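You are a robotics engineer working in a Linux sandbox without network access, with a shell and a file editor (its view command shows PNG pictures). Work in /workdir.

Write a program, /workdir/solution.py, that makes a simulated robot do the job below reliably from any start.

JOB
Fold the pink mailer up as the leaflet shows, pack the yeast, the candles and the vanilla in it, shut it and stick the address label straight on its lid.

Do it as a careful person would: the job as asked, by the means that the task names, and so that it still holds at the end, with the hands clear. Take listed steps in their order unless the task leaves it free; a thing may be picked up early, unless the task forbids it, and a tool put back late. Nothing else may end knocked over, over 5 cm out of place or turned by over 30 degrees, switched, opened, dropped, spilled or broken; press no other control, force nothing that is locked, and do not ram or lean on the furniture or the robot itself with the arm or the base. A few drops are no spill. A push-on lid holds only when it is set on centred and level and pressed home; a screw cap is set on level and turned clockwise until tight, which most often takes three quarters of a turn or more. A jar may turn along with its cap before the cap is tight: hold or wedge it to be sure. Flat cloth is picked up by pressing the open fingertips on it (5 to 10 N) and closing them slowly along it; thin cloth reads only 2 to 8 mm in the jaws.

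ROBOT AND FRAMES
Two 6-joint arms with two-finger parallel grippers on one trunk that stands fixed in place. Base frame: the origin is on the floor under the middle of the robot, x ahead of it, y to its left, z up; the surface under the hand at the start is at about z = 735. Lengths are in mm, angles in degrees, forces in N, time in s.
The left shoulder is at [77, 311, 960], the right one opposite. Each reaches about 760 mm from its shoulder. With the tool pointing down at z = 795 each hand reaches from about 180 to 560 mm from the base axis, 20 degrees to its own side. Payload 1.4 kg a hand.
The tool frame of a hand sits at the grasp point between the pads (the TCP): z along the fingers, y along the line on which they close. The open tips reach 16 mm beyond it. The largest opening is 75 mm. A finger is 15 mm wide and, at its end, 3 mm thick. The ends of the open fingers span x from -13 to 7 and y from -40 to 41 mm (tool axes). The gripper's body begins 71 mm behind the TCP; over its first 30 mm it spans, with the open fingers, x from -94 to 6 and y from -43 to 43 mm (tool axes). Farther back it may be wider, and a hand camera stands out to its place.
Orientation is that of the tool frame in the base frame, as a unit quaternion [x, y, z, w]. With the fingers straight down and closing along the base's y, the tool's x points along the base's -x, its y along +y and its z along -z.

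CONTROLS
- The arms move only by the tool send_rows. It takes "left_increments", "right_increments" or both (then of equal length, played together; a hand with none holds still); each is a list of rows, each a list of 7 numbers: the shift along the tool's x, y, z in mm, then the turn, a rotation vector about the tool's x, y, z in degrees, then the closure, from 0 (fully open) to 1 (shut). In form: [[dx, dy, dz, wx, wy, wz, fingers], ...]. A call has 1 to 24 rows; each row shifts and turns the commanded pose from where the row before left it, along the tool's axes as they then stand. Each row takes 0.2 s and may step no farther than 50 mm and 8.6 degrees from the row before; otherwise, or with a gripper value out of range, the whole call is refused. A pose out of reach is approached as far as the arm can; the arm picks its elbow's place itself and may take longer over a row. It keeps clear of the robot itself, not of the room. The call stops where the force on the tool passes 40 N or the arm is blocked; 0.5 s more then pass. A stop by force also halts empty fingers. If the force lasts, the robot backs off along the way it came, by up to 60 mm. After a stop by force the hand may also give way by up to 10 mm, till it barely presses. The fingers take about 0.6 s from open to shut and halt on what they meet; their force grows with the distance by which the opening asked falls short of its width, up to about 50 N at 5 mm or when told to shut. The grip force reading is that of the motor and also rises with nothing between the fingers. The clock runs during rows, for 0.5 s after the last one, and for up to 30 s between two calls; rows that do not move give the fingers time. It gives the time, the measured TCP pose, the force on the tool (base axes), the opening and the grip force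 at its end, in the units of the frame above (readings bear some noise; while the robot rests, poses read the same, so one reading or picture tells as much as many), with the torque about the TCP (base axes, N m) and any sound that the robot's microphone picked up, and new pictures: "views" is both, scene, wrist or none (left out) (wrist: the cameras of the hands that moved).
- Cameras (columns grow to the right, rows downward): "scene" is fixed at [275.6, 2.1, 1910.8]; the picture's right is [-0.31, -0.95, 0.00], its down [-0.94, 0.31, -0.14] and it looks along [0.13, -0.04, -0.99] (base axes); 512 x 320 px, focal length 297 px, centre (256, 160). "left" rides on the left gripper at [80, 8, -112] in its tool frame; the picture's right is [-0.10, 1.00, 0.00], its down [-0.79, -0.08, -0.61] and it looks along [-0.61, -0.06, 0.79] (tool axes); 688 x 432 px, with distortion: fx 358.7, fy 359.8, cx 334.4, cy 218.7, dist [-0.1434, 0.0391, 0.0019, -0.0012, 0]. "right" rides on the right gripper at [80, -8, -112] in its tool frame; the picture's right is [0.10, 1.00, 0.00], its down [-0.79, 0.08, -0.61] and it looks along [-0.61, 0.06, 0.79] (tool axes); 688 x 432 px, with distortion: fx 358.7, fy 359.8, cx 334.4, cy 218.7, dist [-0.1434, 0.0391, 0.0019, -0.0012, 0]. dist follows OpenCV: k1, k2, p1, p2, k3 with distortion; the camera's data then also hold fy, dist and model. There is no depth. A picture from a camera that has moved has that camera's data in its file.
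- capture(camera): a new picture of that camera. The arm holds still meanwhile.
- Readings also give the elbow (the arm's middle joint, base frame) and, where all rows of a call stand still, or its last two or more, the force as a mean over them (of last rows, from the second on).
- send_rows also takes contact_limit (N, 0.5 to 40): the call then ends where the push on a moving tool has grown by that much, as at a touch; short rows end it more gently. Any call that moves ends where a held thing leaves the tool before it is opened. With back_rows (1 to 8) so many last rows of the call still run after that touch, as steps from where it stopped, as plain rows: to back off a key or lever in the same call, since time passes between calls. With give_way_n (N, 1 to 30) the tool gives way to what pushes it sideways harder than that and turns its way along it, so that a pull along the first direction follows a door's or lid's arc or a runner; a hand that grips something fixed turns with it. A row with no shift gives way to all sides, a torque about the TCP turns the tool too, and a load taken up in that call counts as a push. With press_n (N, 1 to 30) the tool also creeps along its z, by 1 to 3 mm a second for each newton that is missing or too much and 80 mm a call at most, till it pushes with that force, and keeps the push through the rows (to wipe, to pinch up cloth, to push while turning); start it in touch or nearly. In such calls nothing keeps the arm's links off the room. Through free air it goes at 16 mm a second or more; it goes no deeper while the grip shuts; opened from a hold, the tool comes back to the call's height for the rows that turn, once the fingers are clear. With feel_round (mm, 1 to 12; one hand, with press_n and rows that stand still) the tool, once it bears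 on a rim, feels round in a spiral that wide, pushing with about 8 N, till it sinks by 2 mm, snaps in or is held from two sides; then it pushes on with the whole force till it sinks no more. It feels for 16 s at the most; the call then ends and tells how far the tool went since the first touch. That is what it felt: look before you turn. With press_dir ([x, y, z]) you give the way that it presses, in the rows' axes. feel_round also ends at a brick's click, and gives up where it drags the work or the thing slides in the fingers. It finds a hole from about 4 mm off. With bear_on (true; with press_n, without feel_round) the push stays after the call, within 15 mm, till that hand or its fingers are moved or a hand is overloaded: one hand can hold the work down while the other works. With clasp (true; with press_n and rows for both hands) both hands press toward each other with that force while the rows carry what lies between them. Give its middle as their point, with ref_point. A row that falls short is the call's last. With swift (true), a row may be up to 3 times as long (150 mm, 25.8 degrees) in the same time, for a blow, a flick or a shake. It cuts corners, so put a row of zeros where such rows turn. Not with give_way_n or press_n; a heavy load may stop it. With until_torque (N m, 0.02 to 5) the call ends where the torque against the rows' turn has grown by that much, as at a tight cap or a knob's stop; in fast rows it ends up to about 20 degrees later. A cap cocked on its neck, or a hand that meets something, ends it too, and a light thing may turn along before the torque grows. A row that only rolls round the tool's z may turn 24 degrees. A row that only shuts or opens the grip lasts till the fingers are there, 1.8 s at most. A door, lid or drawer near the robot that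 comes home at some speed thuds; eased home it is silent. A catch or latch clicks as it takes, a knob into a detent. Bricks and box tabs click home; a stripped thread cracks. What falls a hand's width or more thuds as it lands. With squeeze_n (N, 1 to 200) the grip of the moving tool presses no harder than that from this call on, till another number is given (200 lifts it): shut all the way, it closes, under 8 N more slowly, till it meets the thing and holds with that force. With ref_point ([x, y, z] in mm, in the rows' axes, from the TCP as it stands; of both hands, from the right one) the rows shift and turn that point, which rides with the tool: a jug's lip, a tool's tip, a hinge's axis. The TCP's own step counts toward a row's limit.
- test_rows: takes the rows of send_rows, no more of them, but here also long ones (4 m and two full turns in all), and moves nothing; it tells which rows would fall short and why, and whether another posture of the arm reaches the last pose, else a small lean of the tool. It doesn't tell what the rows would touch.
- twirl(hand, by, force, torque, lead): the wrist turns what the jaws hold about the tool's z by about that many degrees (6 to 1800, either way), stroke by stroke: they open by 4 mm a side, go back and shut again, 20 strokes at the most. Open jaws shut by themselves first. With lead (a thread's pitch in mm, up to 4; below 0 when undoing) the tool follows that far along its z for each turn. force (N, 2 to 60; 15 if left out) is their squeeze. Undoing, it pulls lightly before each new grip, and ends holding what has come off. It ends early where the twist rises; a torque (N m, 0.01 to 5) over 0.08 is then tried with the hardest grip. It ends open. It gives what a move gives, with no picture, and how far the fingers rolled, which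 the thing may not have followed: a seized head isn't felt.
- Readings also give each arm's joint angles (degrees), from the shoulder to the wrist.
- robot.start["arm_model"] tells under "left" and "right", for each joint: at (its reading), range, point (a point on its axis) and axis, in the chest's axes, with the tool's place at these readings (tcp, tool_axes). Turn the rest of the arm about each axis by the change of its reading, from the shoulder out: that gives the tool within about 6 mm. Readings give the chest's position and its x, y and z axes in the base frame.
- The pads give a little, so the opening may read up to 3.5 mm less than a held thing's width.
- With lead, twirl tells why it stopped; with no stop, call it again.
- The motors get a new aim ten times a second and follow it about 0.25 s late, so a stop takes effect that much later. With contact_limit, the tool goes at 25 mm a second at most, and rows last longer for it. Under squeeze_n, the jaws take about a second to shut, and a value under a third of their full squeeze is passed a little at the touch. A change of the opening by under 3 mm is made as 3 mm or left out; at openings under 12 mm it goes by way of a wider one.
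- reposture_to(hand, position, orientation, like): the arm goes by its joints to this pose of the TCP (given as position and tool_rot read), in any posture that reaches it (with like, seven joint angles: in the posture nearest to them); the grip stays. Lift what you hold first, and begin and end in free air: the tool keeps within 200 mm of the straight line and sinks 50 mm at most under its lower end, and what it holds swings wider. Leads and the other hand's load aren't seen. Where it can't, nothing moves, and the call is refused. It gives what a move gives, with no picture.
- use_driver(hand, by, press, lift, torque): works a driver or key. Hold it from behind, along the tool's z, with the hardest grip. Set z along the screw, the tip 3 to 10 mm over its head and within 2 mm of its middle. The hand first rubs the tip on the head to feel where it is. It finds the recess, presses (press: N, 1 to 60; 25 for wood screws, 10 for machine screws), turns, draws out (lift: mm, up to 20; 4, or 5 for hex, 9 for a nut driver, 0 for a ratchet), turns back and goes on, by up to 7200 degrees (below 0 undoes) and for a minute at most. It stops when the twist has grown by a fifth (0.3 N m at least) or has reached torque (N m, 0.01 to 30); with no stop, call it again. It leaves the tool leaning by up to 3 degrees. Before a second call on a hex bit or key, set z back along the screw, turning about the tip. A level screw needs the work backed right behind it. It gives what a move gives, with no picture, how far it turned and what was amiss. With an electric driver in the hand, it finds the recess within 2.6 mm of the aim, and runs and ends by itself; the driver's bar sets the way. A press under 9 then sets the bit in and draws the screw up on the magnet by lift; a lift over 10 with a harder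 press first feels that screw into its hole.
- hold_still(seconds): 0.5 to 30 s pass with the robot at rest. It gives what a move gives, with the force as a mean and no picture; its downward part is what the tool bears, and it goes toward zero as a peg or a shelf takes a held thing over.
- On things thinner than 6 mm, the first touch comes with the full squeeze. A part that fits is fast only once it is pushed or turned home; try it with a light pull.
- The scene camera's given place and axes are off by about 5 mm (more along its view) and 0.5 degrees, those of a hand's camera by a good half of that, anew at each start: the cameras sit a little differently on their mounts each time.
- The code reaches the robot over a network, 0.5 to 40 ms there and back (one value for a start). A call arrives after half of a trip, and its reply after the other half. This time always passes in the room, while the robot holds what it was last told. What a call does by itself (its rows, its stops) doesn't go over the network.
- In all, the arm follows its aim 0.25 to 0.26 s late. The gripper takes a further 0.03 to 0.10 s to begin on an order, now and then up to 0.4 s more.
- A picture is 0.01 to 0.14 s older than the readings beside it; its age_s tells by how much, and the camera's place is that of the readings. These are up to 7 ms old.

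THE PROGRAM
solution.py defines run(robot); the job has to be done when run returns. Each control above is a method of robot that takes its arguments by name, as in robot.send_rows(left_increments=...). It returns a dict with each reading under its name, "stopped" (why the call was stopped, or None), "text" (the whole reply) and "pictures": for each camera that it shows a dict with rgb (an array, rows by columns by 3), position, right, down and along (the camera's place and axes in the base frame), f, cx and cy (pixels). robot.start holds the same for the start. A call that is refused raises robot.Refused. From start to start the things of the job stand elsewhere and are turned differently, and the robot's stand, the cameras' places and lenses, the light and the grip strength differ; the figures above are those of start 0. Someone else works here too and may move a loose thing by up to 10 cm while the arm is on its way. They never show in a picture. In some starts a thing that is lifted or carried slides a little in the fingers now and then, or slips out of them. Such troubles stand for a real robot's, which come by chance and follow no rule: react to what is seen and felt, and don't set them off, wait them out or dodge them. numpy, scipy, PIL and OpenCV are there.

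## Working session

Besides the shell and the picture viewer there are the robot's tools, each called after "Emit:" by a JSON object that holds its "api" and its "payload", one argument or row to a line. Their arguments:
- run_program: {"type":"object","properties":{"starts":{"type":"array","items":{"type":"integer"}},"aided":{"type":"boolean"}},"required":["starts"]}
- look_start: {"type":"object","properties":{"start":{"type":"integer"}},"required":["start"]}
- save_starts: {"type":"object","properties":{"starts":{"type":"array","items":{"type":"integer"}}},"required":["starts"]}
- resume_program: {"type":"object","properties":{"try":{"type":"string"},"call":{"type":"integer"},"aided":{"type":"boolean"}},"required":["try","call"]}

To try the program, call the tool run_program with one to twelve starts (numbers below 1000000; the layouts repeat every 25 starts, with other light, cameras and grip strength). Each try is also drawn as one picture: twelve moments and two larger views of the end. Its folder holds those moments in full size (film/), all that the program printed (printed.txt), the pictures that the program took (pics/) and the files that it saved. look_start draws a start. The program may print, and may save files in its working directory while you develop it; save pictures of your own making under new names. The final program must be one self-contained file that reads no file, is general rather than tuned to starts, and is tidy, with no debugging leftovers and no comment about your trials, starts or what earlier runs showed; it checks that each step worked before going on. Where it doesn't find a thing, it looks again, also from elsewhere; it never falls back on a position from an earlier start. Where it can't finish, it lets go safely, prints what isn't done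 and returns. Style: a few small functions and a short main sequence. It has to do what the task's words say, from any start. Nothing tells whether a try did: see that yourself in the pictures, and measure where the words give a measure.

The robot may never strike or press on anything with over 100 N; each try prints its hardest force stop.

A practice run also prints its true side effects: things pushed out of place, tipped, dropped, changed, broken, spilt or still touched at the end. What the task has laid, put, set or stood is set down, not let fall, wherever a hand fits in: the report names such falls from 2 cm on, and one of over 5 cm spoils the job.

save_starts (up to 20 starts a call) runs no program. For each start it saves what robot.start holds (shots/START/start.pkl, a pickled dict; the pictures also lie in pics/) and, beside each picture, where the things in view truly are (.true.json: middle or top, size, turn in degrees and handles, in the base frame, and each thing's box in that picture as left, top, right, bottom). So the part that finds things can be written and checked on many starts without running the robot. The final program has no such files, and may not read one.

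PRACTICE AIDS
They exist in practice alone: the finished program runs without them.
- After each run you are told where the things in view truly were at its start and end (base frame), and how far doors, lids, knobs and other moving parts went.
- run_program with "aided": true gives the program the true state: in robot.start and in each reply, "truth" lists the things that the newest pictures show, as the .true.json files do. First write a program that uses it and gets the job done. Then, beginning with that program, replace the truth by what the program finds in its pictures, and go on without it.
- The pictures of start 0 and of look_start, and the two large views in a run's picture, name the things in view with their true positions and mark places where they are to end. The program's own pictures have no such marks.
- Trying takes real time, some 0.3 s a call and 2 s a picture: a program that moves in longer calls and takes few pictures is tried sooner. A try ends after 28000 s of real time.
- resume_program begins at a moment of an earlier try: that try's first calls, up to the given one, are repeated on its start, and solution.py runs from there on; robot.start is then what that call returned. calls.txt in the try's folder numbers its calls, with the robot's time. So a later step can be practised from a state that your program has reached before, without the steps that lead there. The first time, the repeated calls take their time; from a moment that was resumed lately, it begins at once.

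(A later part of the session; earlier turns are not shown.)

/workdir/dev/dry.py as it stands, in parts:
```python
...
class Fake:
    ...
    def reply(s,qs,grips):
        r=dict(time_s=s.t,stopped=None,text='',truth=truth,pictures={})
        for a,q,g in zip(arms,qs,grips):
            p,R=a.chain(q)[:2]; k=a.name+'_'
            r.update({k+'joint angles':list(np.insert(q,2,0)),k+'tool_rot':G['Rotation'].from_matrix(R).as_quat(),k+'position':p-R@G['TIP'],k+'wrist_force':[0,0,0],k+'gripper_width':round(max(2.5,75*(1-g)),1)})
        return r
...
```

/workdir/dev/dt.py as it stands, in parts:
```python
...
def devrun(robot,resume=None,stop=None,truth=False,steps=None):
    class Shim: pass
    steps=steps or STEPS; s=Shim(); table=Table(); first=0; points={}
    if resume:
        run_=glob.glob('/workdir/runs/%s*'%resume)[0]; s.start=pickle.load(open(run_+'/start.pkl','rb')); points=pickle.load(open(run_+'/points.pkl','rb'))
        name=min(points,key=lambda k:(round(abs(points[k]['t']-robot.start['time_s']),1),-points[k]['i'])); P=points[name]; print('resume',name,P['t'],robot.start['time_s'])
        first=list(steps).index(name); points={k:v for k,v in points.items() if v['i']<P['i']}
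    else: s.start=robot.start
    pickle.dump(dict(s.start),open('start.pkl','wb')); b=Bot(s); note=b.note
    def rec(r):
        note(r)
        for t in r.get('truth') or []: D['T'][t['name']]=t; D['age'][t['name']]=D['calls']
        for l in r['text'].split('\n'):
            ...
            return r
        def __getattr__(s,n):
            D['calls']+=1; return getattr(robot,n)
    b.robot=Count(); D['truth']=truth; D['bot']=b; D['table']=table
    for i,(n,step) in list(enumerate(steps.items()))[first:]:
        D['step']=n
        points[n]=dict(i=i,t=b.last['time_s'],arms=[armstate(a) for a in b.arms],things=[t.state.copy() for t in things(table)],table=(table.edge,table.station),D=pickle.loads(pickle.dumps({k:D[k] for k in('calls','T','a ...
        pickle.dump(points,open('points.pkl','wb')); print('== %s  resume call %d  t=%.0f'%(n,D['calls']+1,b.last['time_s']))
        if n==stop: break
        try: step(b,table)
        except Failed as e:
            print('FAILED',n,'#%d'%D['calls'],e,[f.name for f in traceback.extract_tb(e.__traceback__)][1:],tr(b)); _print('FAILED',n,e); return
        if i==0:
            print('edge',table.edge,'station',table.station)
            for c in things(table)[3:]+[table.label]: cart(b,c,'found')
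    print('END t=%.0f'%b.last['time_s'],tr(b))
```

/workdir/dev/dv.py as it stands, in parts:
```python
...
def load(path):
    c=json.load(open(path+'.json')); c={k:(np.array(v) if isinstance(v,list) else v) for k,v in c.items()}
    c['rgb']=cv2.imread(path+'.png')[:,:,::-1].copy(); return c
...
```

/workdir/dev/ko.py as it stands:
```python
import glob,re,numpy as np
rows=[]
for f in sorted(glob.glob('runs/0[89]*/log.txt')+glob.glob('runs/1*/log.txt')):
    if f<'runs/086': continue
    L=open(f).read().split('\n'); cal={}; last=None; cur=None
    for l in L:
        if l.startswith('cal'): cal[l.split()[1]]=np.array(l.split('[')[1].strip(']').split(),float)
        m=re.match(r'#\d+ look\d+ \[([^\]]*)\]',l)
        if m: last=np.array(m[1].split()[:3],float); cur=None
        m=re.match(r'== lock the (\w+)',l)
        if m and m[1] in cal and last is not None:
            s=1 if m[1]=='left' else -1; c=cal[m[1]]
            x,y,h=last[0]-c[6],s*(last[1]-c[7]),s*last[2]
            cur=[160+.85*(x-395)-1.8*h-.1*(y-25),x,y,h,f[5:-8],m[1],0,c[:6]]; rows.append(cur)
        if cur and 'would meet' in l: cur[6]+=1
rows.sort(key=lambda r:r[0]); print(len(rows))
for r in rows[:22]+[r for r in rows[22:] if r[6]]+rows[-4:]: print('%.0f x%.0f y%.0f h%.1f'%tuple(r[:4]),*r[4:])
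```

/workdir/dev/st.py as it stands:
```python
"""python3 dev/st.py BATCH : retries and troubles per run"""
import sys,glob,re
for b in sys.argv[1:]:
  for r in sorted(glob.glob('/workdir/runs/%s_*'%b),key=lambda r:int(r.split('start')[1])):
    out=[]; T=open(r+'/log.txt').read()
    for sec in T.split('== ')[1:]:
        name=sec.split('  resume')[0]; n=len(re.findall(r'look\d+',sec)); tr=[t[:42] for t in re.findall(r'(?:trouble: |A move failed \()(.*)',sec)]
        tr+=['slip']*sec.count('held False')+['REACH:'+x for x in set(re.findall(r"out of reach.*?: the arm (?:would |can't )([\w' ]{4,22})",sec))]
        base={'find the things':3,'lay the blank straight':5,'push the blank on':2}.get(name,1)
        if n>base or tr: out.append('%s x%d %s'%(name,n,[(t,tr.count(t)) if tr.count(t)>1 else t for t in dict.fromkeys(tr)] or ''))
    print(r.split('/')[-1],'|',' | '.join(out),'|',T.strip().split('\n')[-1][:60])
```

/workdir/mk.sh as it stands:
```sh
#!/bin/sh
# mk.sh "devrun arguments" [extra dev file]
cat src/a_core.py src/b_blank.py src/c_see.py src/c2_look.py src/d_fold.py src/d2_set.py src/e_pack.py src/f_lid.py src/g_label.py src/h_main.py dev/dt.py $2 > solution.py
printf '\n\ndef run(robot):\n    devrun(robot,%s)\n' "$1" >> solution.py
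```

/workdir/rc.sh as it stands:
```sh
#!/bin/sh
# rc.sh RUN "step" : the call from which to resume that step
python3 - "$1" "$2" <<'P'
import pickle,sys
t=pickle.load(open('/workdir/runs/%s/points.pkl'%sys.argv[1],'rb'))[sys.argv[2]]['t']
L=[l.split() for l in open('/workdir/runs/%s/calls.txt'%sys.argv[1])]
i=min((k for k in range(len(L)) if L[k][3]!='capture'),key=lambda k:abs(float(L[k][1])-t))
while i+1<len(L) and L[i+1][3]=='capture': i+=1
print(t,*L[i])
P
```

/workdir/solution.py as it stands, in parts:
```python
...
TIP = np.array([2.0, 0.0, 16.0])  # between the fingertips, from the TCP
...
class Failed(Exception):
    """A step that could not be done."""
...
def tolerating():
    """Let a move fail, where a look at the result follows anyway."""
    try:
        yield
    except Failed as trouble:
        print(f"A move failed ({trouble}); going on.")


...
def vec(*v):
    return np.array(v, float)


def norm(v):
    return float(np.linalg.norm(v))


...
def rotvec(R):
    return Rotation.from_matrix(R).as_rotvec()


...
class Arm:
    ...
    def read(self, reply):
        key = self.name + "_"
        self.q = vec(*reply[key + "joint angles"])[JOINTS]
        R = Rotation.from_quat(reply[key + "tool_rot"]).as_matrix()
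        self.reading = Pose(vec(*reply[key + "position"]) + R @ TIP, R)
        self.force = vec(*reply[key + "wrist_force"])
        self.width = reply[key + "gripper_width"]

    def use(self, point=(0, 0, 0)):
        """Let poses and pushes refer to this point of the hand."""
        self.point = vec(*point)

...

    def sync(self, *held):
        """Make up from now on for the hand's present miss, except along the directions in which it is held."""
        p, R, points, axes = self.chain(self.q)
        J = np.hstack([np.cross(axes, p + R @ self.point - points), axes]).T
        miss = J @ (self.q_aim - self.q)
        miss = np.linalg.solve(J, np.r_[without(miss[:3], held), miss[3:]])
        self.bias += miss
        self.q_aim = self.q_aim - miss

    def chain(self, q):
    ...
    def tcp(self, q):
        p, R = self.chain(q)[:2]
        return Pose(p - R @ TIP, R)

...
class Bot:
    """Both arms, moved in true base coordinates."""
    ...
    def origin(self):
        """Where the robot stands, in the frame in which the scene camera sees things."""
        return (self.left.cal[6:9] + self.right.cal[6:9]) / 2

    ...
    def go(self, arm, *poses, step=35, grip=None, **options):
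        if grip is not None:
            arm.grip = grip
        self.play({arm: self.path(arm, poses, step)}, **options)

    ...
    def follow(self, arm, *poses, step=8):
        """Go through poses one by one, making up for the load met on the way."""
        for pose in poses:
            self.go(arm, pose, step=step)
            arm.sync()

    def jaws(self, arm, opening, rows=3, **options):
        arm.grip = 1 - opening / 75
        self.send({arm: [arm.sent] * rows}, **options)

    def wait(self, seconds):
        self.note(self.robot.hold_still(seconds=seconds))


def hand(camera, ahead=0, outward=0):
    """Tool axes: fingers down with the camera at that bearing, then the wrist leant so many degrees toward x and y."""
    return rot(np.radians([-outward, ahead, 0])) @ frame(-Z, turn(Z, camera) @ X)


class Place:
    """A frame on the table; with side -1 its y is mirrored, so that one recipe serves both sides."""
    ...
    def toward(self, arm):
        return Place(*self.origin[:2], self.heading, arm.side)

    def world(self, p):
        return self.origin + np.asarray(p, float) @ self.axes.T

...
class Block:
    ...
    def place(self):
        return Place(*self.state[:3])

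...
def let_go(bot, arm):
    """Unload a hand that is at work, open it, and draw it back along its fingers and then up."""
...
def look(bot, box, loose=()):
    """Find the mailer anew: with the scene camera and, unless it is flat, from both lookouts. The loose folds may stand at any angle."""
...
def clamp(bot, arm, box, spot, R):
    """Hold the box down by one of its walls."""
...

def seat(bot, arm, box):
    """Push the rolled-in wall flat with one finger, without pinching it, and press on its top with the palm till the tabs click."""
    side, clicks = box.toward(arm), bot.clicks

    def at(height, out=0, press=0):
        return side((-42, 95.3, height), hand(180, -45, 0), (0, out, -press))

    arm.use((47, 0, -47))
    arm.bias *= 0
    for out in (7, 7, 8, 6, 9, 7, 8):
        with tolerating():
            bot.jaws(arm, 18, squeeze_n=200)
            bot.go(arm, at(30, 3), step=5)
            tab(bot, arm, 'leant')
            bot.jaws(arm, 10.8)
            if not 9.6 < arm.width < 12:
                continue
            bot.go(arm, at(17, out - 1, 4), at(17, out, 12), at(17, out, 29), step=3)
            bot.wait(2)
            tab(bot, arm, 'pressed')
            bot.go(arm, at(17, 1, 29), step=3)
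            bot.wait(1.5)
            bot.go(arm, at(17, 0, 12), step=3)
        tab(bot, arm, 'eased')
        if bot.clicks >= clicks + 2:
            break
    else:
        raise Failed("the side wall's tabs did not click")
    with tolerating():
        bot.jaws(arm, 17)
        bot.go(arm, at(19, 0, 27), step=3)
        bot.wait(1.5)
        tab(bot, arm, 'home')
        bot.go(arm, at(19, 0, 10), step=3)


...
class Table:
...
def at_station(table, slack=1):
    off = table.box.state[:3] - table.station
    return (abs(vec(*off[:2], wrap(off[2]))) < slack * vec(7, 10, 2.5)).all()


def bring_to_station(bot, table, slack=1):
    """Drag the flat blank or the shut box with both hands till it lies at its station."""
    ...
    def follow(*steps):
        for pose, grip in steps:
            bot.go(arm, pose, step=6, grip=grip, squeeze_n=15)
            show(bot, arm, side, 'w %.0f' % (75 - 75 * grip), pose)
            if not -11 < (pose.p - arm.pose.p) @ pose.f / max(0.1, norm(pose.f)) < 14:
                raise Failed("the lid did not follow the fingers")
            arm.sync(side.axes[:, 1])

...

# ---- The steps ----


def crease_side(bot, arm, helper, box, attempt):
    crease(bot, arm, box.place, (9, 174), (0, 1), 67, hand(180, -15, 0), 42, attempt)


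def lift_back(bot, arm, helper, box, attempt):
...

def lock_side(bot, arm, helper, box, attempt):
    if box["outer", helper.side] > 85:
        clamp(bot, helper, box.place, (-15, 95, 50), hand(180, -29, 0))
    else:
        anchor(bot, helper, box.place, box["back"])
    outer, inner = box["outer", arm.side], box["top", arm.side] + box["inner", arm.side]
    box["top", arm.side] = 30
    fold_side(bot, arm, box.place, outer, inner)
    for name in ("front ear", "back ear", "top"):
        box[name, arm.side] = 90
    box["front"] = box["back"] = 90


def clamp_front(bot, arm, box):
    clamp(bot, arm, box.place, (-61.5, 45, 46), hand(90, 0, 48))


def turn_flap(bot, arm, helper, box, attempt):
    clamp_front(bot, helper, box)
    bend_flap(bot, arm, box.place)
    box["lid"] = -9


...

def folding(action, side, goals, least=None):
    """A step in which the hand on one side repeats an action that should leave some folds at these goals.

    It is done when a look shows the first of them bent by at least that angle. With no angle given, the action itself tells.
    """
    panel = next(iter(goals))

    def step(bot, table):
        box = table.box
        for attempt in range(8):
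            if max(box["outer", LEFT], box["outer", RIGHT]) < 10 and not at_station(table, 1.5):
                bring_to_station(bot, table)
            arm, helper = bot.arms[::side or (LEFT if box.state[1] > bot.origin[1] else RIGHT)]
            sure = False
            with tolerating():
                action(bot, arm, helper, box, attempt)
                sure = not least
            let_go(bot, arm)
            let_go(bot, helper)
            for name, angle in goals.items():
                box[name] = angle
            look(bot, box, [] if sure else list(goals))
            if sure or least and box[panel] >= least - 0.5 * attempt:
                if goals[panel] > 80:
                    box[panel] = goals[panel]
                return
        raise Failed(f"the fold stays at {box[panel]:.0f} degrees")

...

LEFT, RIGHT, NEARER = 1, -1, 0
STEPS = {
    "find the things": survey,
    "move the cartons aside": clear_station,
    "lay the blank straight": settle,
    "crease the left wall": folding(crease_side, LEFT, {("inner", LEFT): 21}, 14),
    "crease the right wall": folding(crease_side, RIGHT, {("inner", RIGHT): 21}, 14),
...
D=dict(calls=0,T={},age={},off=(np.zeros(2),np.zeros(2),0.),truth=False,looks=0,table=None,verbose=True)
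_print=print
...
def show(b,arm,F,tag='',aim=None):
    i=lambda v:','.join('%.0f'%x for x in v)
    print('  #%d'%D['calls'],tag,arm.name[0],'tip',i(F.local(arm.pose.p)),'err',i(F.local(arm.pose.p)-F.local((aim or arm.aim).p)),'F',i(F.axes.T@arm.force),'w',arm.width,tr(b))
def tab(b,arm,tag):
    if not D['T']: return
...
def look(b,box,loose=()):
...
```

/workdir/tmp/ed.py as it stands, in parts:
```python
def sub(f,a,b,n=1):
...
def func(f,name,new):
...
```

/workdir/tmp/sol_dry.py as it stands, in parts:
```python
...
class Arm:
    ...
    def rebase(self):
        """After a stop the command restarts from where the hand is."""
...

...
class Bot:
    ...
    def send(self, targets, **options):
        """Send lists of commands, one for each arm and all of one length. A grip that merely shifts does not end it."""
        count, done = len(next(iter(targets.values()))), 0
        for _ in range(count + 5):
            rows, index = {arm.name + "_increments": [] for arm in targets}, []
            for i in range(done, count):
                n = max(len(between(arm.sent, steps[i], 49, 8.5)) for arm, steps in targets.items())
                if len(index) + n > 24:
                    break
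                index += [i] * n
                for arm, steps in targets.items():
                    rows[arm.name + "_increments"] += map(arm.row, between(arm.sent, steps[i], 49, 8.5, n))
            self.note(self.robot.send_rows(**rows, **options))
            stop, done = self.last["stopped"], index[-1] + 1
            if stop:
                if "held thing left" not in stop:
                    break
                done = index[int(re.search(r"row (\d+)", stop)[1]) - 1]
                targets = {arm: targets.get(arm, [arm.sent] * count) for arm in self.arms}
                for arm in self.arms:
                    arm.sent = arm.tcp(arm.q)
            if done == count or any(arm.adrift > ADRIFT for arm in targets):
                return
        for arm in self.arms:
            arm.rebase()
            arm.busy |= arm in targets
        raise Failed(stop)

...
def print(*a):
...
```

```bash
cd /workdir; cp -r src src_104; cat tmp/ed.py; grep -n "force\b" src/e_pack.py src/g_label.py src/c*.py | head; cat > tmp/e1.py <<'E'
exec(open('tmp/ed.py').read())
sub('a_core','''        self.force = vec(*reply[key + "wrist_force"])
''','''        self.force, self.torque = vec(*reply[key + "wrist_force"]), 1000 * vec(*reply[key + "torque"])
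''')
sub('a_core','''    def sync(self, *held):''','''    def told(self):
        p, R, points, axes = self.chain(self.q)
        strain = self.GIVE * (np.cross(axes, p - R @ TIP - points) @ self.force + axes @ self.torque)
        return self.tcp(self.q - strain)

    def sync(self, *held):''')
func('d_fold','seat','''def seat(bot, arm, box):
    """Push the rolled-in wall flat with one finger, without pinching it, and press on its top with the palm till both tabs have clicked."""
    side = box.toward(arm)

    def at(height, out=0, press=0):
        return side((-42, 95.3, height), hand(180, -45, 0), (0, out, -press))

    arm.use((47, 0, -47))
    arm.bias *= 0
    for out in (7, 7, 8, 6, 9, 7, 8):
        with tolerating():
            bot.jaws(arm, 18, squeeze_n=200)
            bot.go(arm, at(30, 3), step=5)
            tab(bot, arm, 'leant')
            bot.jaws(arm, 10.8)
            if 9.6 < arm.width < 12:
                bot.go(arm, at(17, out - 1, 4), at(17, out, 12), at(17, out, 29), step=3)
                bot.wait(2)
                tab(bot, arm, 'pressed')
                bot.go(arm, at(17, 1, 29), step=3)
                bot.wait(1.5)
                bot.go(arm, at(17, 0, 12), step=3)
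        tab(bot, arm, 'eased')
        if bot.clicks >= 2:
            break
    else:
        raise Failed("the side wall's tabs did not click")
    with tolerating():
        bot.jaws(arm, 17)
        bot.go(arm, at(19, 0, 27), step=3)
        bot.wait(1.5)
        tab(bot, arm, 'home')
        bot.go(arm, at(19, 0, 10), step=3)
''')
sub('h_main','''def lock_side(bot, arm, helper, box, attempt):
''','''def lock_side(bot, arm, helper, box, attempt):
    if attempt == 0:
        bot.clicks = 0
''')
sub('h_main','''def clamp_front(bot, arm, box):
    clamp(bot, arm, box.place, (-61.5, 45, 46), hand(90, 0, 48))


''','')
sub('h_main','''def turn_flap(bot, arm, helper, box, attempt):
    clamp_front(bot, helper, box)''','''def turn_flap(bot, arm, helper, box, attempt):
    clamp(bot, helper, box.place, *FRONT_GRIP)''')
sub('h_main','''    clamp_front(bot, helper, box)''','''    clamp(bot, helper, box.place, *FRONT_GRIP)''')
sub('h_main','''# ---- The steps ----

''','''# ---- The steps ----


LEFT, RIGHT, NEARER = 1, -1, 0
FRONT_GRIP = (-61.5, 45, 46), hand(90, 0, 48)

''')
sub('h_main','''LEFT, RIGHT, NEARER = 1, -1, 0
STEPS''','STEPS')
sub('h_main','''def folding(action''','''def hands(bot, box, side):
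    """The hand that works on this side, and the one that helps."""
    return bot.arms[::side or (LEFT if box.state[1] > bot.origin[1] else RIGHT)]


def put_back(bot, arm, helper, table, attempt):
    """Bring the mailer back if it has strayed from where this arm can work on it. An open box is moved by its front wall."""
    box, slack = table.box, 1.5
    if box["front ear", RIGHT] > 60:  # once the ears are in, the hands lean toward the trunk and need more room there
        table.station[0] = arm.cal[6] + 415
        cramped = (box.place.toward(arm).world(120 * Y) - arm.cal[6:9]) @ (1, -0.12, 0) < 376
        slack = 1.5 if attempt or cramped else 4.5
    if at_station(table, slack) or box["lid"] > 15:
        return
    if max(box["outer", LEFT], box["outer", RIGHT]) < 10:
        bring_to_station(bot, table)
        return
    with tolerating():
        clamp(bot, helper, box.place, *FRONT_GRIP)
        goal = Place(*table.station)
        bot.follow(helper, *[place.toward(helper)(*FRONT_GRIP, -2 * Z) for place in (box.place, goal, goal)], step=5)
        show(bot, helper, goal.toward(helper), 'put back')
    let_go(bot, helper)
    look(bot, box)


def folding(action''')
sub('h_main','''            if max(box["outer", LEFT], box["outer", RIGHT]) < 10 and not at_station(table, 1.5):
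                bring_to_station(bot, table)
            arm, helper = bot.arms[::side or (LEFT if box.state[1] > bot.origin[1] else RIGHT)]
''','''            put_back(bot, *hands(bot, box, side), table, attempt)
            arm, helper = hands(bot, box, side)
''')
E
python3 tmp/e1.py
cat > tmp/x_told.py <<'E'

_send=Bot.send
def send_(b,targets,**o):
    _send(b,targets,**o)
    for a in targets:
        t=a.told(); d=t.p-a.sent.p; old=a.tcp(a.q+a.BAND*a.lag)
        with open('told.txt','a') as f: _print(D['calls'],a.name[0],'adrift %.0f'%a.adrift,'load %.0f'%norm(a.sent.p-a.tcp(a.q).p),'est %.1f %.1f'%(norm(d),np.degrees(norm(rotvec(t.R@a.sent.R.T)))),'old %.1f %.1f'%(norm(old.p-a.sent.p),np.degrees(norm(rotvec(old.R@a.sent.R.T)))),d,file=f)
Bot.send=send_
E
sh mk.sh "truth=False,resume='104_start1063',stop='pack the cartons'" tmp/x_told.py; ./rc.sh runs/104_start1063 "lock the right wall"; ./rc.sh runs/104_start1011 "fold the left wing"; python3 -c "exec(open('solution.py').read())"
```

```text
def sub(f,a,b,n=1):
    f='/workdir/'+(f if '/' in f else 'src/'+f+'.py'); s=open(f).read(); assert s.count(a)>=1,(f,a); open(f,'w').write(s.replace(a,b) if n==0 else s.replace(a,b,n))
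def func(f,name,new):
    import re
    f='/workdir/src/'+f+'.py'; s=open(f).read(); m=re.search(r'^def %s\(.*?(?=^\n\n\S|\Z)'%name,s,re.S|re.M); assert m,name
    open(f,'w').write(s[:m.start()]+new.lstrip('\n')+s[m.end():])Traceback (most recent call last):
  File "<stdin>", line 2, in <module>
FileNotFoundError: [Errno 2] No such file or directory: '/workdir/runs/runs/104_start1063/points.pkl'
Traceback (most recent call last):
  File "<stdin>", line 2, in <module>
FileNotFoundError: [Errno 2] No such file or directory: '/workdir/runs/runs/104_start1011/points.pkl'
```

```bash
cd /workdir; python3 - <<'E'
exec(open('tmp/ed.py').read())
sub('dev/dt.py',"run_=glob.glob('/workdir/runs/%s*'%resume)[0];","run_=min(glob.glob('/workdir/runs/%s*'%resume),key=lambda r:min(abs(p['t']-robot.start['time_s']) for p in pickle.load(open(r+'/points.pkl','rb')).values()));")
sub('dev/dt.py',"if n==stop: break","if stop and n in stop and i>first: break")
E
sh mk.sh "truth=False,resume='104_',stop='pack the cartons,turn the box'" tmp/x_told.py; ./rc.sh 104_start1063 "lock the right wall"; ./rc.sh 104_start1011 "fold the left wing"
```

```text
1265.5 702 1265.5 s send_rows
1553.0 898 1553.0 s send_rows
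```

Emit:
{"api": "resume_program", "payload": {
  "try": "104_start1063",
  "call": 702,
  "aided": true
}}

```text
start 1063: the program ran to its end; ended at 1368 s after 68 calls; force stops 1, the hardest at 42 N; side effects: none; picture: runs/105_start1063/film.png
truly, at the start (base frame, mm): pink mailer middle [372.0, -216.0, 736.0], turned -63.0 degrees; yeast middle [324.0, 123.0, 745.0], turned 178.0 degrees; pink mailer inside top [376.0, -214.0, 738.0], turned -63.0 degrees; candles middle [503.0, 85.0, 744.0], turned 140.0 degrees; vanilla middle [411.0, 217.0, 744.0], turned 141.0 degrees; address label middle [526.0, -568.0, 810.0], turned -94.0 degrees; pink mailer front wall middle [287.0, -259.0, 736.0], turned to 0.0 degrees (shut 90.0, open 0.0); pink mailer left inner wall middle [277.0, -30.0, 736.0], turned to 0.0 degrees (shut 90.0, open 0.0); pink mailer left wall top middle [294.0, -63.0, 736.0], turned to 0.0 degrees (shut 90.0, open 0.0); pink mailer right front ear middle [344.0, -368.0, 736.0], turned to -0.0 degrees (shut 90.0, open 0.0); pink mailer left front ear middle [232.0, -150.0, 736.0], turned to -0.0 degrees (shut 90.0, open 0.0); pink mailer left outer wall middle [312.0, -97.0, 736.0], turned to 0.0 degrees (shut 90.0, open 0.0); pink mailer right outer wall middle [433.0, -334.0, 736.0], turned to 0.0 degrees (shut 90.0, open 0.0); pink mailer left back ear middle [401.0, -63.0, 736.0], turned to 0.0 degrees (shut 90.0, open 0.0); pink mailer right wall top middle [450.0, -368.0, 736.0], turned to 0.0 degrees (shut 90.0, open 0.0); pink mailer back wall middle [458.0, -172.0, 736.0], turned to -0.0 degrees (shut 90.0, open 0.0)
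truly, at the end (base frame, mm): pink mailer middle [413.0, -59.0, 736.0], turned -93.0 degrees; pink mailer inside top [417.0, -59.0, 738.0], turned -93.0 degrees; candles middle [615.0, 287.0, 744.0], turned 90.0 degrees; address label middle [526.0, -568.0, 810.0], turned -94.0 degrees; pink mailer left lid wing middle [482.0, 51.0, 866.0], turned to 0.0 degrees (shut 90.0, open 0.0); pink mailer left wall top middle [418.0, 37.0, 806.0], turned to 89.1 degrees (shut 90.0, open 0.0); pink mailer left outer wall middle [418.0, 40.0, 771.0], turned to 89.6 degrees (shut 90.0, open 0.0); pink mailer left inner wall middle [418.0, 33.0, 772.0], turned to 90.3 degrees (shut 90.0, open 0.0); pink mailer left back ear middle [453.0, 35.0, 770.0], turned to 89.5 degrees (shut 90.0, open 0.0); pink mailer tuck flap middle [476.0, -62.0, 956.0], turned to 1.0 degrees (shut 90.0, open 0.0); pink mailer lid middle [476.0, -62.0, 865.0], turned to 0.4 degrees (shut 90.0, open 0.0); pink mailer front wall middle [351.0, -55.0, 771.0], turned to 88.9 degrees (shut 90.0, open 0.0); pink mailer back wall middle [475.0, -62.0, 771.0], turned to 89.1 degrees (shut 90.0, open 0.0); pink mailer right wall top middle [407.0, -154.0, 806.0], turned to 89.6 degrees (shut 90.0, open 0.0); pink mailer right inner wall middle [408.0, -150.0, 772.0], turned to 89.8 degrees (shut 90.0, open 0.0); pink mailer right outer wall middle [407.0, -157.0, 771.0], turned to 89.6 degrees (shut 90.0, open 0.0)
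truly, parts that move: pink mailer front wall turns from 90 (shut) to 0 (open) degrees: 0 at the start, 0 to 144.8 on the way, 88.9 at the end; pink mailer left inner wall turns from 90 (shut) to 0 (open) degrees: 0 at the start, 0 to 137.3 on the way, 90.3 at the end; pink mailer left wall top turns from 90 (shut) to 0 (open) degrees: 0 at the start, -0.4 to 92.3 on the way, 89.1 at the end; pink mailer right front ear turns from 90 (shut) to 0 (open) degrees: -0 at the start, -22.9 to 154.8 on the way, 89.5 at the end; pink mailer left front ear turns from 90 (shut) to 0 (open) degrees: -0 at the start, -22.9 to 154.8 on the way, 89.5 at the end; pink mailer left outer wall turns from 90 (shut) to 0 (open) degrees: 0 at the start, -0.1 to 90.5 on the way, 89.6 at the end; pink mailer right outer wall turns from 90 (shut) to 0 (open) degrees: 0 at the start, -1.7 to 90.5 on the way, 89.6 at the end; pink mailer left back ear turns from 90 (shut) to 0 (open) degrees: 0 at the start, -1.7 to 153.6 on the way, 89.5 at the end
```

Emit:
{"api": "resume_program", "payload": {
  "try": "104_start1011",
  "call": 898,
  "aided": true
}}

```text
start 1011: the program ran to its end; ended at 1807 s after 144 calls; force stops 1, the hardest at 40 N; side effects: none; picture: runs/106_start1011/film.png
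truly, at the start (base frame, mm): pink mailer middle [397.0, -89.0, 736.0], turned -116.0 degrees; yeast middle [420.0, 229.0, 745.0], turned 170.0 degrees; pink mailer inside top [401.0, -91.0, 738.0], turned -116.0 degrees; candles middle [587.0, 216.0, 744.0], turned 68.0 degrees; vanilla middle [386.0, 410.0, 744.0], turned -99.0 degrees; address label middle [536.0, -382.0, 810.0], turned -97.0 degrees; pink mailer front wall middle [311.0, -47.0, 736.0], turned to 0.0 degrees (shut 90.0, open 0.0); pink mailer right front ear middle [258.0, -157.0, 736.0], turned to -0.0 degrees (shut 90.0, open 0.0); pink mailer right outer wall middle [338.0, -208.0, 736.0], turned to 0.0 degrees (shut 90.0, open 0.0); pink mailer right wall top middle [322.0, -242.0, 736.0], turned to 0.0 degrees (shut 90.0, open 0.0); pink mailer left front ear middle [366.0, 63.0, 736.0], turned to -0.0 degrees (shut 90.0, open 0.0); pink mailer back wall middle [483.0, -131.0, 736.0], turned to -0.0 degrees (shut 90.0, open 0.0); pink mailer right inner wall middle [305.0, -276.0, 736.0], turned to 0.0 degrees (shut 90.0, open 0.0); pink mailer right back ear middle [428.0, -241.0, 736.0], turned to 0.0 degrees (shut 90.0, open 0.0); pink mailer left outer wall middle [456.0, 30.0, 736.0], turned to 0.0 degrees (shut 90.0, open 0.0); pink mailer left wall top middle [472.0, 64.0, 736.0], turned to 0.0 degrees (shut 90.0, open 0.0)
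truly, at the end (base frame, mm): address label middle [536.0, -382.0, 810.0], turned -97.0 degrees; pink mailer right wall top middle [420.0, -69.0, 805.0], turned to 91.3 degrees (shut 90.0, open 0.0); pink mailer right outer wall middle [420.0, -72.0, 771.0], turned to 89.6 degrees (shut 90.0, open 0.0); pink mailer right lid wing middle [421.0, -61.0, 777.0], turned to 89.2 degrees (shut 90.0, open 0.0); pink mailer right inner wall middle [420.0, -65.0, 771.0], turned to 88.1 degrees (shut 90.0, open 0.0); pink mailer lid middle [416.0, 26.0, 803.0], turned to 91.5 degrees (shut 90.0, open 0.0); pink mailer front wall middle [354.0, 23.0, 771.0], turned to 89.4 degrees (shut 90.0, open 0.0); pink mailer tuck flap middle [357.0, 23.0, 770.0], turned to 88.1 degrees (shut 90.0, open 0.0); label feeder middle [576.0, -387.0, 772.0], turned -97.0 degrees; pink mailer back wall middle [477.0, 29.0, 771.0], turned to 90.7 degrees (shut 90.0, open 0.0); pink mailer left wall top middle [411.0, 121.0, 806.0], turned to 85.7 degrees (shut 90.0, open 0.0); pink mailer left inner wall middle [412.0, 117.0, 772.0], turned to 93.6 degrees (shut 90.0, open 0.0); pink mailer left outer wall middle [411.0, 125.0, 771.0], turned to 89.6 degrees (shut 90.0, open 0.0)
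truly, parts that move: pink mailer front wall turns from 90 (shut) to 0 (open) degrees: 0 at the start, 0 to 146.1 on the way, 89.4 at the end; pink mailer right front ear turns from 90 (shut) to 0 (open) degrees: -0 at the start, -26.6 to 155 on the way, 89.6 at the end; pink mailer right outer wall turns from 90 (shut) to 0 (open) degrees: 0 at the start, 0 to 90.5 on the way, 89.6 at the end; pink mailer right wall top turns from 90 (shut) to 0 (open) degrees: 0 at the start, -0.1 to 92.5 on the way, 91.3 at the end; pink mailer left front ear turns from 90 (shut) to 0 (open) degrees: -0 at the start, -26.6 to 155.1 on the way, 89.6 at the end; pink mailer back wall turns from 90 (shut) to 0 (open) degrees: -0 at the start, -0 to 111 on the way, 90.7 at the end; pink mailer right inner wall turns from 90 (shut) to 0 (open) degrees: 0 at the start, 0 to 139.2 on the way, 88.1 at the end; pink mailer right back ear turns from 90 (shut) to 0 (open) degrees: 0 at the start, -1.6 to 154.1 on the way, 89.6 at the end
```

```bash
cd /workdir; grep -v ' side [0-9]' runs/105_start1063/log.txt | cut -c1-190; head -8 runs/106_start1011/log.txt | cut -c1-190;  grep -n 'put back\|look\|fail' runs/106_start1011/log.txt | cut -c1-150; cat runs/10[56]_*/told.txt | awk '{print $8,$9,$11,$12,$6}' | python3 -c "
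import sys,numpy as np
a=np.loadtxt(sys.stdin); print(len(a)); print(np.percentile(a,[50,90,100],axis=0).round(1)); print(np.percentile(a[a[:,4]>25],[50,90,100],axis=0).round(1))"; sort -k6 -n -r runs/105_*/told.txt | head -8;  sort -k6 -n runs/105_*/told.txt | head -5
```

```text
resume lock the right wall 1265.5 1265.5
== lock the right wall  resume call 703  t=1266
  #707 clamped l tip -15,94,50 err 0,-1,0 F 0,-0,18 w 8.9 M418,-40 y-3 t0 B=88 F=88 Li=90 Lo=90 Lt=91 eLB=90 eLF=90 eRF=89
  #732 pinched w 8.9 F [-3.  -3.4  4.1] at [11.4 96.3 30.7] 90.4 57.5 122.0 tab 92.0 4.2 clicks 0
  #734 leant w 18.2 F [1.2 3.1 0.3] at [-53.1  96.1  29.6] 90.4 48.1 124.4 tab 84.3 5.7 clicks 0
  #735 TEXT stopped in row 3 (right hand): the held thing left the tool; the commanded pose is now the measured one
  #736 TEXT stopped in row 2 (right hand): the held thing left the tool; the commanded pose is now the measured one
  #738 TEXT right hand out of reach, row 16 (row 16: the arm would meet the robot's body; short by 6.0 mm and 1.0 degrees)
A move failed (the right hand fell short); going on.
  #738 eased w 10.6 F [ 2.4 10.7 25.2] at [-64.5 105.    9.9] 90.1 66.3 113.6 tab 92.0 3.3 clicks 0
  #740 leant w 18.2 F [ 0.6 13.5 15.6] at [-61.6 103.4  14.9] 89.6 70.6 104.5 tab 86.1 3.2 clicks 0
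  #741 eased w 12.2 F [ 0.5 11.5 16.8] at [-62.7 105.   15. ] 89.8 75.9 104.3 tab 92.0 2.2 clicks 0
  #743 TEXT heard: click, click
  #743 leant w 17.2 F [ 1.3 12.7 17.3] at [-63.  105.3  14.6] 89.7 80.2 100.0 tab 91.9 1.7 clicks 2
  #744 eased w 12.5 F [-0.5 11.1 18.7] at [-62.6 104.3  14.7] 89.9 80.8 99.5 tab 92.0 1.6 clicks 2
  #746 TEXT right hand out of reach, row 2 (row 2: the arm would meet the robot's body; short by 11.0 mm and 2.0 degrees)
A move failed (the right hand fell short); going on.
  #747 TEXT right hand out of reach, row 1 (row 1: the arm would meet the robot's body; short by 7.0 mm and 0.0 degrees)
A move failed (the right hand fell short); going on.
  #749 TEXT right hand out of reach, row 1 (row 1: the arm would meet the robot's body; short by 17.0 mm and 0.0 degrees)
A move failed (the right hand fell short); going on.
  #752 TEXT right hand out of reach, row 2 (row 2: the arm would meet the robot's body; short by 13.0 mm and 0.0 degrees)
A move failed (the right hand fell short); going on.
  #753 TEXT stopped in row 1 (right hand): the force on the tool passed its limit at 42 N (the readings are from after the stop); the commanded pose is now the measured one
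A move failed (stopped in row 1 (right hand): the force on the tool passed its limit at 42 N (the readings are from after the stop); the commanded pose is now the measured one); going on.
#770 look22 [416.4 -54.8  -3.6] off [-0.6  0.2 -0.3] F=89 B=89 eLF=90 eLB=90 Lo=90 Lt=89 Li=90 eRF=90 eRB=90 Ro=90 Rt=90 Ri=90 
== pack the cartons  resume call 771  t=1368
END t=1368 M417,-55 y-3 t0
resume fold the left wing 1553.0 1553.0
== fold the left wing  resume call 899  t=1553
  #904 clamped r tip -59,44,47 err 2,-1,1 F -1,-2,15 w 2.6 M448,27 y-7 t0 Lt=86
A move failed (the left hand does not reach [608. 183. 854.]); going on.
#918 look27 [447.7  24.1  -7.8] off [-0.3 -2.6 -0.7] F=90 B=89 lid=-14 flap=68(-4) eLF=90 eLB=90 Lo=90 Lt=86(+4) Li=93(-3) eRF=90 eRB=90 Ro=90 Rt=92 Ri=88 
  #924 clamped r tip -62,44,49 err -0,-1,3 F -2,3,23 w 2.7 M447,27 y-7 t0 Lt=86 lid=-14
  #927 put back r tip -59,42,47 err -1,-0,-0 F -0,1,5 w 2.7 M439,38 y-0 t0 Lt=86 lid=-14
#941 look28 [439.1  35.3  -0.7] off [ 0.2 -2.3 -0.7] F=89 B=89 lid=-14 flap=68(-7) eLF=90 eLB=90 Lo=90 Lt=86(+4) Li=93(-3) eRF=90 eRB=90 Ro=90 Rt=92 Ri=88 
4:A move failed (the left hand does not reach [608. 183. 854.]); going on.
5:#918 look27 [447.7  24.1  -7.8] off [-0.3 -2.6 -0.7] F=90 B=89 lid=-14 flap=68(-4) eLF=90 eLB=90 Lo=90 Lt=86(+4) Li=93(-3) eRF=90 eRB=90 Ro=90 Rt=92
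7:  #927 put back r tip -59,42,47 err -1,-0,-0 F -0,1,5 w 2.7 M439,38 y-0 t0 Lt=86 lid=-14
8:#941 look28 [439.1  35.3  -0.7] off [ 0.2 -2.3 -0.7] F=89 B=89 lid=-14 flap=68(-7) eLF=90 eLB=90 Lo=90 Lt=86(+4) Li=93(-3) eRF=90 eRB=90 Ro=90 Rt=92
22:#977 look29 [440.6  35.4  -0.8] off [ 0.7 -2.3 -0.8] F=90 B=91 lid=-12 flap=67(-3) eLF=90 eLB=90 wL=89(-4) Lo=90 Lt=86(+4) Li=94(-4) eRF=90 eRB=90 
37:#1014 look30 [442.1  35.6  -1. ] off [ 0.2 -1.   0. ] F=90 B=91 lid=-12(+3) flap=67(-3) eLF=90 eLB=90 wL=89 Lo=90 Lt=86(+4) Li=94(-4) eRF=90 eRB=90
54:#1042 look31 [432.6  39.6   3.6] off [0.2 0.1 0.1] F=89 B=91 lid=92 flap=88 eLF=90 eLB=90 wL=89 Lo=90 Lt=86(+4) Li=94(-4) eRF=90 eRB=90 wR=89 Ro=90
172
[[ 10.6   2.9   5.4   0.8   7. ]
 [ 27.2   7.1  21.5   5.   25. ]
 [180.5  36.  162.1  32.1 173. ]]
[[ 15.8   3.5  69.3  11.9  77. ]
 [162.   32.8 104.   18.3 113.4]
 [164.8  35.1 162.1  32.1 173. ]]
738 r adrift 42 load 173 est 5.9 0.7 old 162.1 32.1 [0.5 0.7 5.8]
746 r adrift 51 load 119 est 69.7 16.9 old 111.2 18.4 [-32.6 -61.3   6. ]
707 l adrift 0 load 81 est 8.8 2.9 old 69.3 11.9 [-6.7  5.5 -1.8]
749 r adrift 51 load 69 est 163.9 30.3 old 65.7 0.8 [ -58.8 -108.1 -108.3]
752 r adrift 47 load 66 est 164.8 35.1 old 63.0 6.2 [ -72.7 -114.6  -93.4]
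745 r adrift 1 load 26 est 151.5 31.7 old 19.2 5.0 [-98.6 -90.1 -71.5]
744 r adrift 1 load 26 est 159.2 33.6 old 19.6 5.0 [-102.3  -98.4  -72.1]
743 r adrift 1 load 25 est 151.9 31.7 old 18.9 4.6 [-100.3  -87.7  -72.9]
717 r adrift 0 load 2 est 10.6 2.3 old 4.3 1.1 [5.8 6.1 6.5]
739 r adrift 1 load 2 est 180.5 36.0 old 1.8 0.4 [-126.3 -110.6  -66.4]
748 r adrift 1 load 2 est 157.5 30.8 old 1.9 0.3 [-105.2 -103.1  -55.8]
719 r adrift 0 load 3 est 7.6 2.6 old 6.0 1.4 [-4.4 -2.7 -5.6]
754 r adrift 0 load 3 est 19.4 3.6 old 3.0 1.0 [-14.3  -3.1 -12.8]
```

```bash
cd /workdir; cat > tmp/e1.py <<'E'
exec(open('tmp/ed.py').read())
sub('a_core','''    def told(self):
        p, R, points, axes = self.chain(self.q)
        strain = self.GIVE * (np.cross(axes, p - R @ TIP - points) @ self.force + axes @ self.torque)
        return self.tcp(self.q - strain)
''','''    def recover(self):
        """Estimate the command of a hand that may be pressing on something, roughly, from the load on its motors."""
        p, R, points, axes = self.chain(self.q)
        strain = self.GIVE * (np.cross(axes, p - R @ TIP - points) @ self.force + axes @ self.torque)
        self.rebase()
        self.sent, self.adrift = self.tcp(self.q - strain), 1
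''')
sub('a_core','''                arm.rebase()
                arm.adrift = 1
''','''                arm.recover()
''')
sub('h_main','@ (1, -0.12, 0) < 376','@ (1, -0.12 * arm.side, 0) < 376')
E
python3 tmp/e1.py
cat > tmp/x_nocramp.py <<'E'

_pb=put_back
def put_back(b,arm,helper,table,attempt):
    if attempt: _pb(b,arm,helper,table,attempt)
E
sh mk.sh "truth=False,resume='104_',stop='pack the cartons,turn the box'" tmp/x_nocramp.py
```

```text
(no output)
```

Emit:
{"api": "resume_program", "payload": {
  "try": "104_start1063",
  "call": 702,
  "aided": true
}}

```text
start 1063: the program ran to its end; ended at 1377 s after 66 calls; force stops 0; side effects: none; picture: runs/107_start1063/film.png
truly, at the start (base frame, mm): pink mailer middle [372.0, -216.0, 736.0], turned -63.0 degrees; yeast middle [324.0, 123.0, 745.0], turned 178.0 degrees; pink mailer inside top [376.0, -214.0, 738.0], turned -63.0 degrees; candles middle [503.0, 85.0, 744.0], turned 140.0 degrees; vanilla middle [411.0, 217.0, 744.0], turned 141.0 degrees; address label middle [526.0, -568.0, 810.0], turned -94.0 degrees; pink mailer front wall middle [287.0, -259.0, 736.0], turned to 0.0 degrees (shut 90.0, open 0.0); pink mailer left inner wall middle [277.0, -30.0, 736.0], turned to 0.0 degrees (shut 90.0, open 0.0); pink mailer left wall top middle [294.0, -63.0, 736.0], turned to 0.0 degrees (shut 90.0, open 0.0); pink mailer right front ear middle [344.0, -368.0, 736.0], turned to -0.0 degrees (shut 90.0, open 0.0); pink mailer left front ear middle [232.0, -150.0, 736.0], turned to -0.0 degrees (shut 90.0, open 0.0); pink mailer left outer wall middle [312.0, -97.0, 736.0], turned to 0.0 degrees (shut 90.0, open 0.0); pink mailer right outer wall middle [433.0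, -334.0, 736.0], turned to 0.0 degrees (shut 90.0, open 0.0); pink mailer left back ear middle [401.0, -63.0, 736.0], turned to 0.0 degrees (shut 90.0, open 0.0); pink mailer right wall top middle [450.0, -368.0, 736.0], turned to 0.0 degrees (shut 90.0, open 0.0); pink mailer back wall middle [458.0, -172.0, 736.0], turned to -0.0 degrees (shut 90.0, open 0.0)
truly, at the end (base frame, mm): pink mailer middle [418.0, -44.0, 736.0], turned -92.0 degrees; yeast middle [515.0, 286.0, 745.0], turned -88.0 degrees; pink mailer inside top [422.0, -44.0, 738.0], turned -92.0 degrees; candles middle [615.0, 287.0, 744.0], turned 90.0 degrees; address label middle [526.0, -568.0, 810.0], turned -94.0 degrees; pink mailer left lid wing middle [486.0, 66.0, 866.0], turned to 0.0 degrees (shut 90.0, open 0.0); pink mailer left wall top middle [422.0, 51.0, 806.0], turned to 89.6 degrees (shut 90.0, open 0.0); pink mailer left outer wall middle [422.0, 55.0, 771.0], turned to 89.6 degrees (shut 90.0, open 0.0); pink mailer left inner wall middle [422.0, 48.0, 772.0], turned to 89.8 degrees (shut 90.0, open 0.0); pink mailer left back ear middle [456.0, 50.0, 770.0], turned to 89.5 degrees (shut 90.0, open 0.0); pink mailer tuck flap middle [481.0, -46.0, 956.0], turned to 1.0 degrees (shut 90.0, open 0.0); pink mailer lid middle [481.0, -46.0, 865.0], turned to 0.4 degrees (shut 90.0, open 0.0); pink mailer front wall middle [356.0, -41.0, 771.0], turned to 89.0 degrees (shut 90.0, open 0.0); pink mailer back wall middle [480.0, -46.0, 771.0], turned to 89.0 degrees (shut 90.0, open 0.0); pink mailer right wall top middle [414.0, -139.0, 805.0], turned to 92.1 degrees (shut 90.0, open 0.0); pink mailer right inner wall middle [414.0, -135.0, 771.0], turned to 87.3 degrees (shut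 90.0, open 0.0)
truly, parts that move: pink mailer front wall turns from 90 (shut) to 0 (open) degrees: 0 at the start, 0 to 89 on the way, 89 at the end; pink mailer left inner wall turns from 90 (shut) to 0 (open) degrees: 0 at the start, 0 to 89.8 on the way, 89.8 at the end; pink mailer left wall top turns from 90 (shut) to 0 (open) degrees: 0 at the start, 0 to 91.3 on the way, 89.6 at the end; pink mailer right front ear turns from 90 (shut) to 0 (open) degrees: -0 at the start, -0 to 90.1 on the way, 89.5 at the end; pink mailer left front ear turns from 90 (shut) to 0 (open) degrees: -0 at the start, -0 to 89.8 on the way, 89.5 at the end; pink mailer left outer wall turns from 90 (shut) to 0 (open) degrees: 0 at the start, 0 to 90.3 on the way, 89.6 at the end; pink mailer right outer wall turns from 90 (shut) to 0 (open) degrees: 0 at the start, 0 to 90.5 on the way, 89.6 at the end; pink mailer left back ear turns from 90 (shut) to 0 (open) degrees: 0 at the start, 0 to 89.5 on the way, 89.5 at the end
```

```bash
cd /workdir; grep -v ' side [0-9]' runs/107_start1063/log.txt | cut -c1-190; sh mk.sh "truth=False,resume='104_'"
```

```text
resume lock the right wall 1265.5 1265.5
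== lock the right wall  resume call 703  t=1266
  #708 clamped l tip -13,95,50 err 2,-0,-0 F -2,0,16 w 8.9 M420,-39 y-2 t0 B=88 F=88 Li=90 Lo=90 Lt=91 eLF=90 eRB=88 eRF=89
  #733 pinched w 8.9 F [-2.5 -2.6  2.2] at [11.1 98.1 30.1] 90.4 57.7 121.8 tab 92.0 4.2 clicks 0
  #735 leant w 18.2 F [1.  3.1 0.8] at [-53.1  97.3  29.7] 90.4 48.3 124.5 tab 84.6 5.6 clicks 0
  #737 TEXT stopped in row 2 (right hand): the held thing left the tool; the commanded pose is now the measured one
  #738 TEXT right hand out of reach, row 16 (row 16: the arm would meet the robot's body; short by 9.0 mm and 2.0 degrees)
A move failed (the right hand fell short); going on.
  #738 eased w 10.2 F [ 0.9 10.  27.7] at [-64.5 105.2   9.7] 90.2 64.7 115.1 tab 91.9 3.5 clicks 0
  #740 leant w 18.5 F [-1.1  1.8 -1.4] at [-52.3 101.4  24.2] 90.3 62.8 116.9 tab 91.9 3.7 clicks 0
  #742 TEXT heard: click, click
  #743 pressed w 10.6 F [-1.3  9.9 30.1] at [-54.1  96.3  13.3] 89.6 84.7 95.6 tab 91.9 1.2 clicks 2
  #746 eased w 10.6 F [-4.5  0.3 17.6] at [-50.   97.   19.1] 89.6 93.0 87.3 tab 91.9 0.2 clicks 2
  #749 home w 16.2 F [-0.5  3.7 22.8] at [-52.8  94.6  17. ] 89.6 92.2 87.2 tab 90.8 0.3 clicks 2
#768 look22 [421.4 -39.8  -2.8] off [-0.6  0.3 -0.6] F=89 B=89 eLF=90 eLB=90 Lo=90 Lt=90 Li=90 eRF=90 eRB=90 Ro=90 Rt=92 Ri=87(+3) 
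== pack the cartons  resume call 769  t=1377
END t=1377 M422,-40 y-2 t0
```

Emit:
{"api": "resume_program", "payload": {
  "try": "104_start1063",
  "call": 702,
  "aided": true
}}

```text
start 1063: the program ran to its end; ended at 1941 s after 388 calls; force stops 0; side effects: none; picture: runs/108_start1063/film.png
truly, at the start (base frame, mm): pink mailer middle [372.0, -216.0, 736.0], turned -63.0 degrees; yeast middle [324.0, 123.0, 745.0], turned 178.0 degrees; pink mailer inside top [376.0, -214.0, 738.0], turned -63.0 degrees; candles middle [503.0, 85.0, 744.0], turned 140.0 degrees; vanilla middle [411.0, 217.0, 744.0], turned 141.0 degrees; address label middle [526.0, -568.0, 810.0], turned -94.0 degrees; pink mailer front wall middle [287.0, -259.0, 736.0], turned to 0.0 degrees (shut 90.0, open 0.0); pink mailer left inner wall middle [277.0, -30.0, 736.0], turned to 0.0 degrees (shut 90.0, open 0.0); pink mailer left wall top middle [294.0, -63.0, 736.0], turned to 0.0 degrees (shut 90.0, open 0.0); pink mailer right front ear middle [344.0, -368.0, 736.0], turned to -0.0 degrees (shut 90.0, open 0.0); pink mailer left front ear middle [232.0, -150.0, 736.0], turned to -0.0 degrees (shut 90.0, open 0.0); pink mailer left outer wall middle [312.0, -97.0, 736.0], turned to 0.0 degrees (shut 90.0, open 0.0); pink mailer right outer wall middle [433.0, -334.0, 736.0], turned to 0.0 degrees (shut 90.0, open 0.0); pink mailer left back ear middle [401.0, -63.0, 736.0], turned to 0.0 degrees (shut 90.0, open 0.0); pink mailer right wall top middle [450.0, -368.0, 736.0], turned to 0.0 degrees (shut 90.0, open 0.0); pink mailer back wall middle [458.0, -172.0, 736.0], turned to -0.0 degrees (shut 90.0, open 0.0)
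truly, at the end (base frame, mm): pink mailer middle [470.0, -36.0, 736.0], turned -69.0 degrees; address label middle [482.0, -57.0, 805.0], turned -69.0 degrees; label feeder middle [566.0, -570.0, 772.0], turned -94.0 degrees
truly, parts that move: pink mailer front wall turns from 90 (shut) to 0 (open) degrees: 0 at the start, 0 to 91.1 on the way, 89.3 at the end; pink mailer left inner wall turns from 90 (shut) to 0 (open) degrees: 0 at the start, 0 to 89.9 on the way, 89.9 at the end; pink mailer left wall top turns from 90 (shut) to 0 (open) degrees: 0 at the start, 0 to 91.3 on the way, 89.5 at the end; pink mailer right front ear turns from 90 (shut) to 0 (open) degrees: -0 at the start, -0 to 90.2 on the way, 89.6 at the end; pink mailer left front ear turns from 90 (shut) to 0 (open) degrees: -0 at the start, -0 to 89.6 on the way, 89.6 at the end; pink mailer left outer wall turns from 90 (shut) to 0 (open) degrees: 0 at the start, 0 to 90.3 on the way, 89.6 at the end; pink mailer right outer wall turns from 90 (shut) to 0 (open) degrees: 0 at the start, 0 to 90.5 on the way, 89.6 at the end; pink mailer left back ear turns from 90 (shut) to 0 (open) degrees: 0 at the start, 0 to 89.9 on the way, 89.6 at the end
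```

```bash
cd /workdir; grep -v ' side [0-9]' runs/108_start1063/log.txt | cut -c1-190 | head -22; python3 dev/st.py 108
```

```text
resume lock the right wall 1265.5 1265.5
== lock the right wall  resume call 703  t=1266
  #708 clamped l tip -63,42,46 err -1,-3,0 F 0,-2,15 w 2.6 M419,-36 y-3 t0 B=88 F=90 Li=88 Lo=90 Lt=91 eLF=90 eRB=88 eRF=89
  #711 put back l tip -62,46,46 err -0,0,-0 F 0,-0,-2 w 2.6 M437,-29 y-0 t0 B=88 F=90 Li=88 Lo=90 Lt=91 eLF=90 eRB=88 eRF=89
#725 look22 [436.5 -27.7  -0.5] off [-0.6  0.4 -0.2] F=90 B=88 eLF=90 eLB=90 Lo=90 Lt=91 Li=88 eRF=89 eRB=88 Ri=21 
  #731 clamped l tip -15,93,49 err 0,-2,-1 F 2,-1,16 w 8.9 M437,-29 y-0 t0 B=88 F=90 Li=90 Lo=90 Lt=91 eLB=90 eRB=88 eRF=89
  #756 pinched w 8.9 F [-2.6 -1.7  1.8] at [ 9.6 98.1 31.1] 90.4 57.4 122.1 tab 92.0 4.2 clicks 0
  #758 leant w 18.2 F [-0.1  2.4  1. ] at [-52.8  97.1  30.2] 90.4 46.8 124.9 tab 83.5 5.9 clicks 0
  #760 TEXT stopped in row 1 (right hand): the held thing left the tool; the commanded pose is now the measured one
  #762 pressed w 10.9 F [ 1.  10.  27.5] at [-53.3  96.4  15.1] 90.0 67.8 112.2 tab 92.0 3.1 clicks 0
  #763 TEXT heard: click, click
  #765 eased w 10.6 F [-2.3 -0.1 16.2] at [-50.5  95.7  18.9] 89.7 93.2 87.1 tab 91.9 0.1 clicks 2
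  #768 home w 16.2 F [ 1.4  4.2 22.6] at [-52.5  92.7  17.2] 89.6 92.5 86.9 tab 90.8 0.3 clicks 2
#787 look23 [435.4 -34.2  -0.2] off [-0.7 -0.1  0.1] F=90 B=89 eLF=90 eLB=90 Lo=90 Lt=90 Li=90 eRF=90 eRB=90 Ro=90 Rt=92 Ri=87(+3) 
== pack the cartons  resume call 788  t=1408
  #790 seen yeast est [517.5 291.1   0.9] off [-3.1  1.6] -0.9 z 745.0 tilt 0 w 74.6 inbox [ 83. 324.] 2
  #795 lifted yeast est [517.5 291.1   0.9] off [1.9 2.6] -0.9 z 752.0 tilt 1 w 49.8 inbox [ 78. 323.] 2
  #804 put yeast est [517.5 291.1   0.9] off [ 79.2 272.2] 0.1 z 748.0 tilt 0 w 54.5 inbox [ 2. 53.] 1
  #808 seen candles est [618.  292.3   0. ] off [-2.5  2.3] 0.3 z 744.0 tilt 0 w 74.6 inbox [183. 325.] 0
  #813 lifted candles est [618.  292.3   0. ] off [-0.5  2.3] -0.7 z 745.0 tilt 1 w 40.9 inbox [181. 325.] 1
  #822 put candles est [618.  292.3   0. ] off [175.2 381.5] 1.3 z 747.0 tilt 0 w 46.9 inbox [  7. -55.] -1
  #826 seen vanilla est [413.3 291.6   0.3] off [-2.2  1.6] -0.4 z 744.0 tilt 0 w 74.9 inbox [-22. 324.] 1
108_start1063 | lock the right wall x2  | turn the box x2  | END t=1941 M474,-32 y21 t0
```

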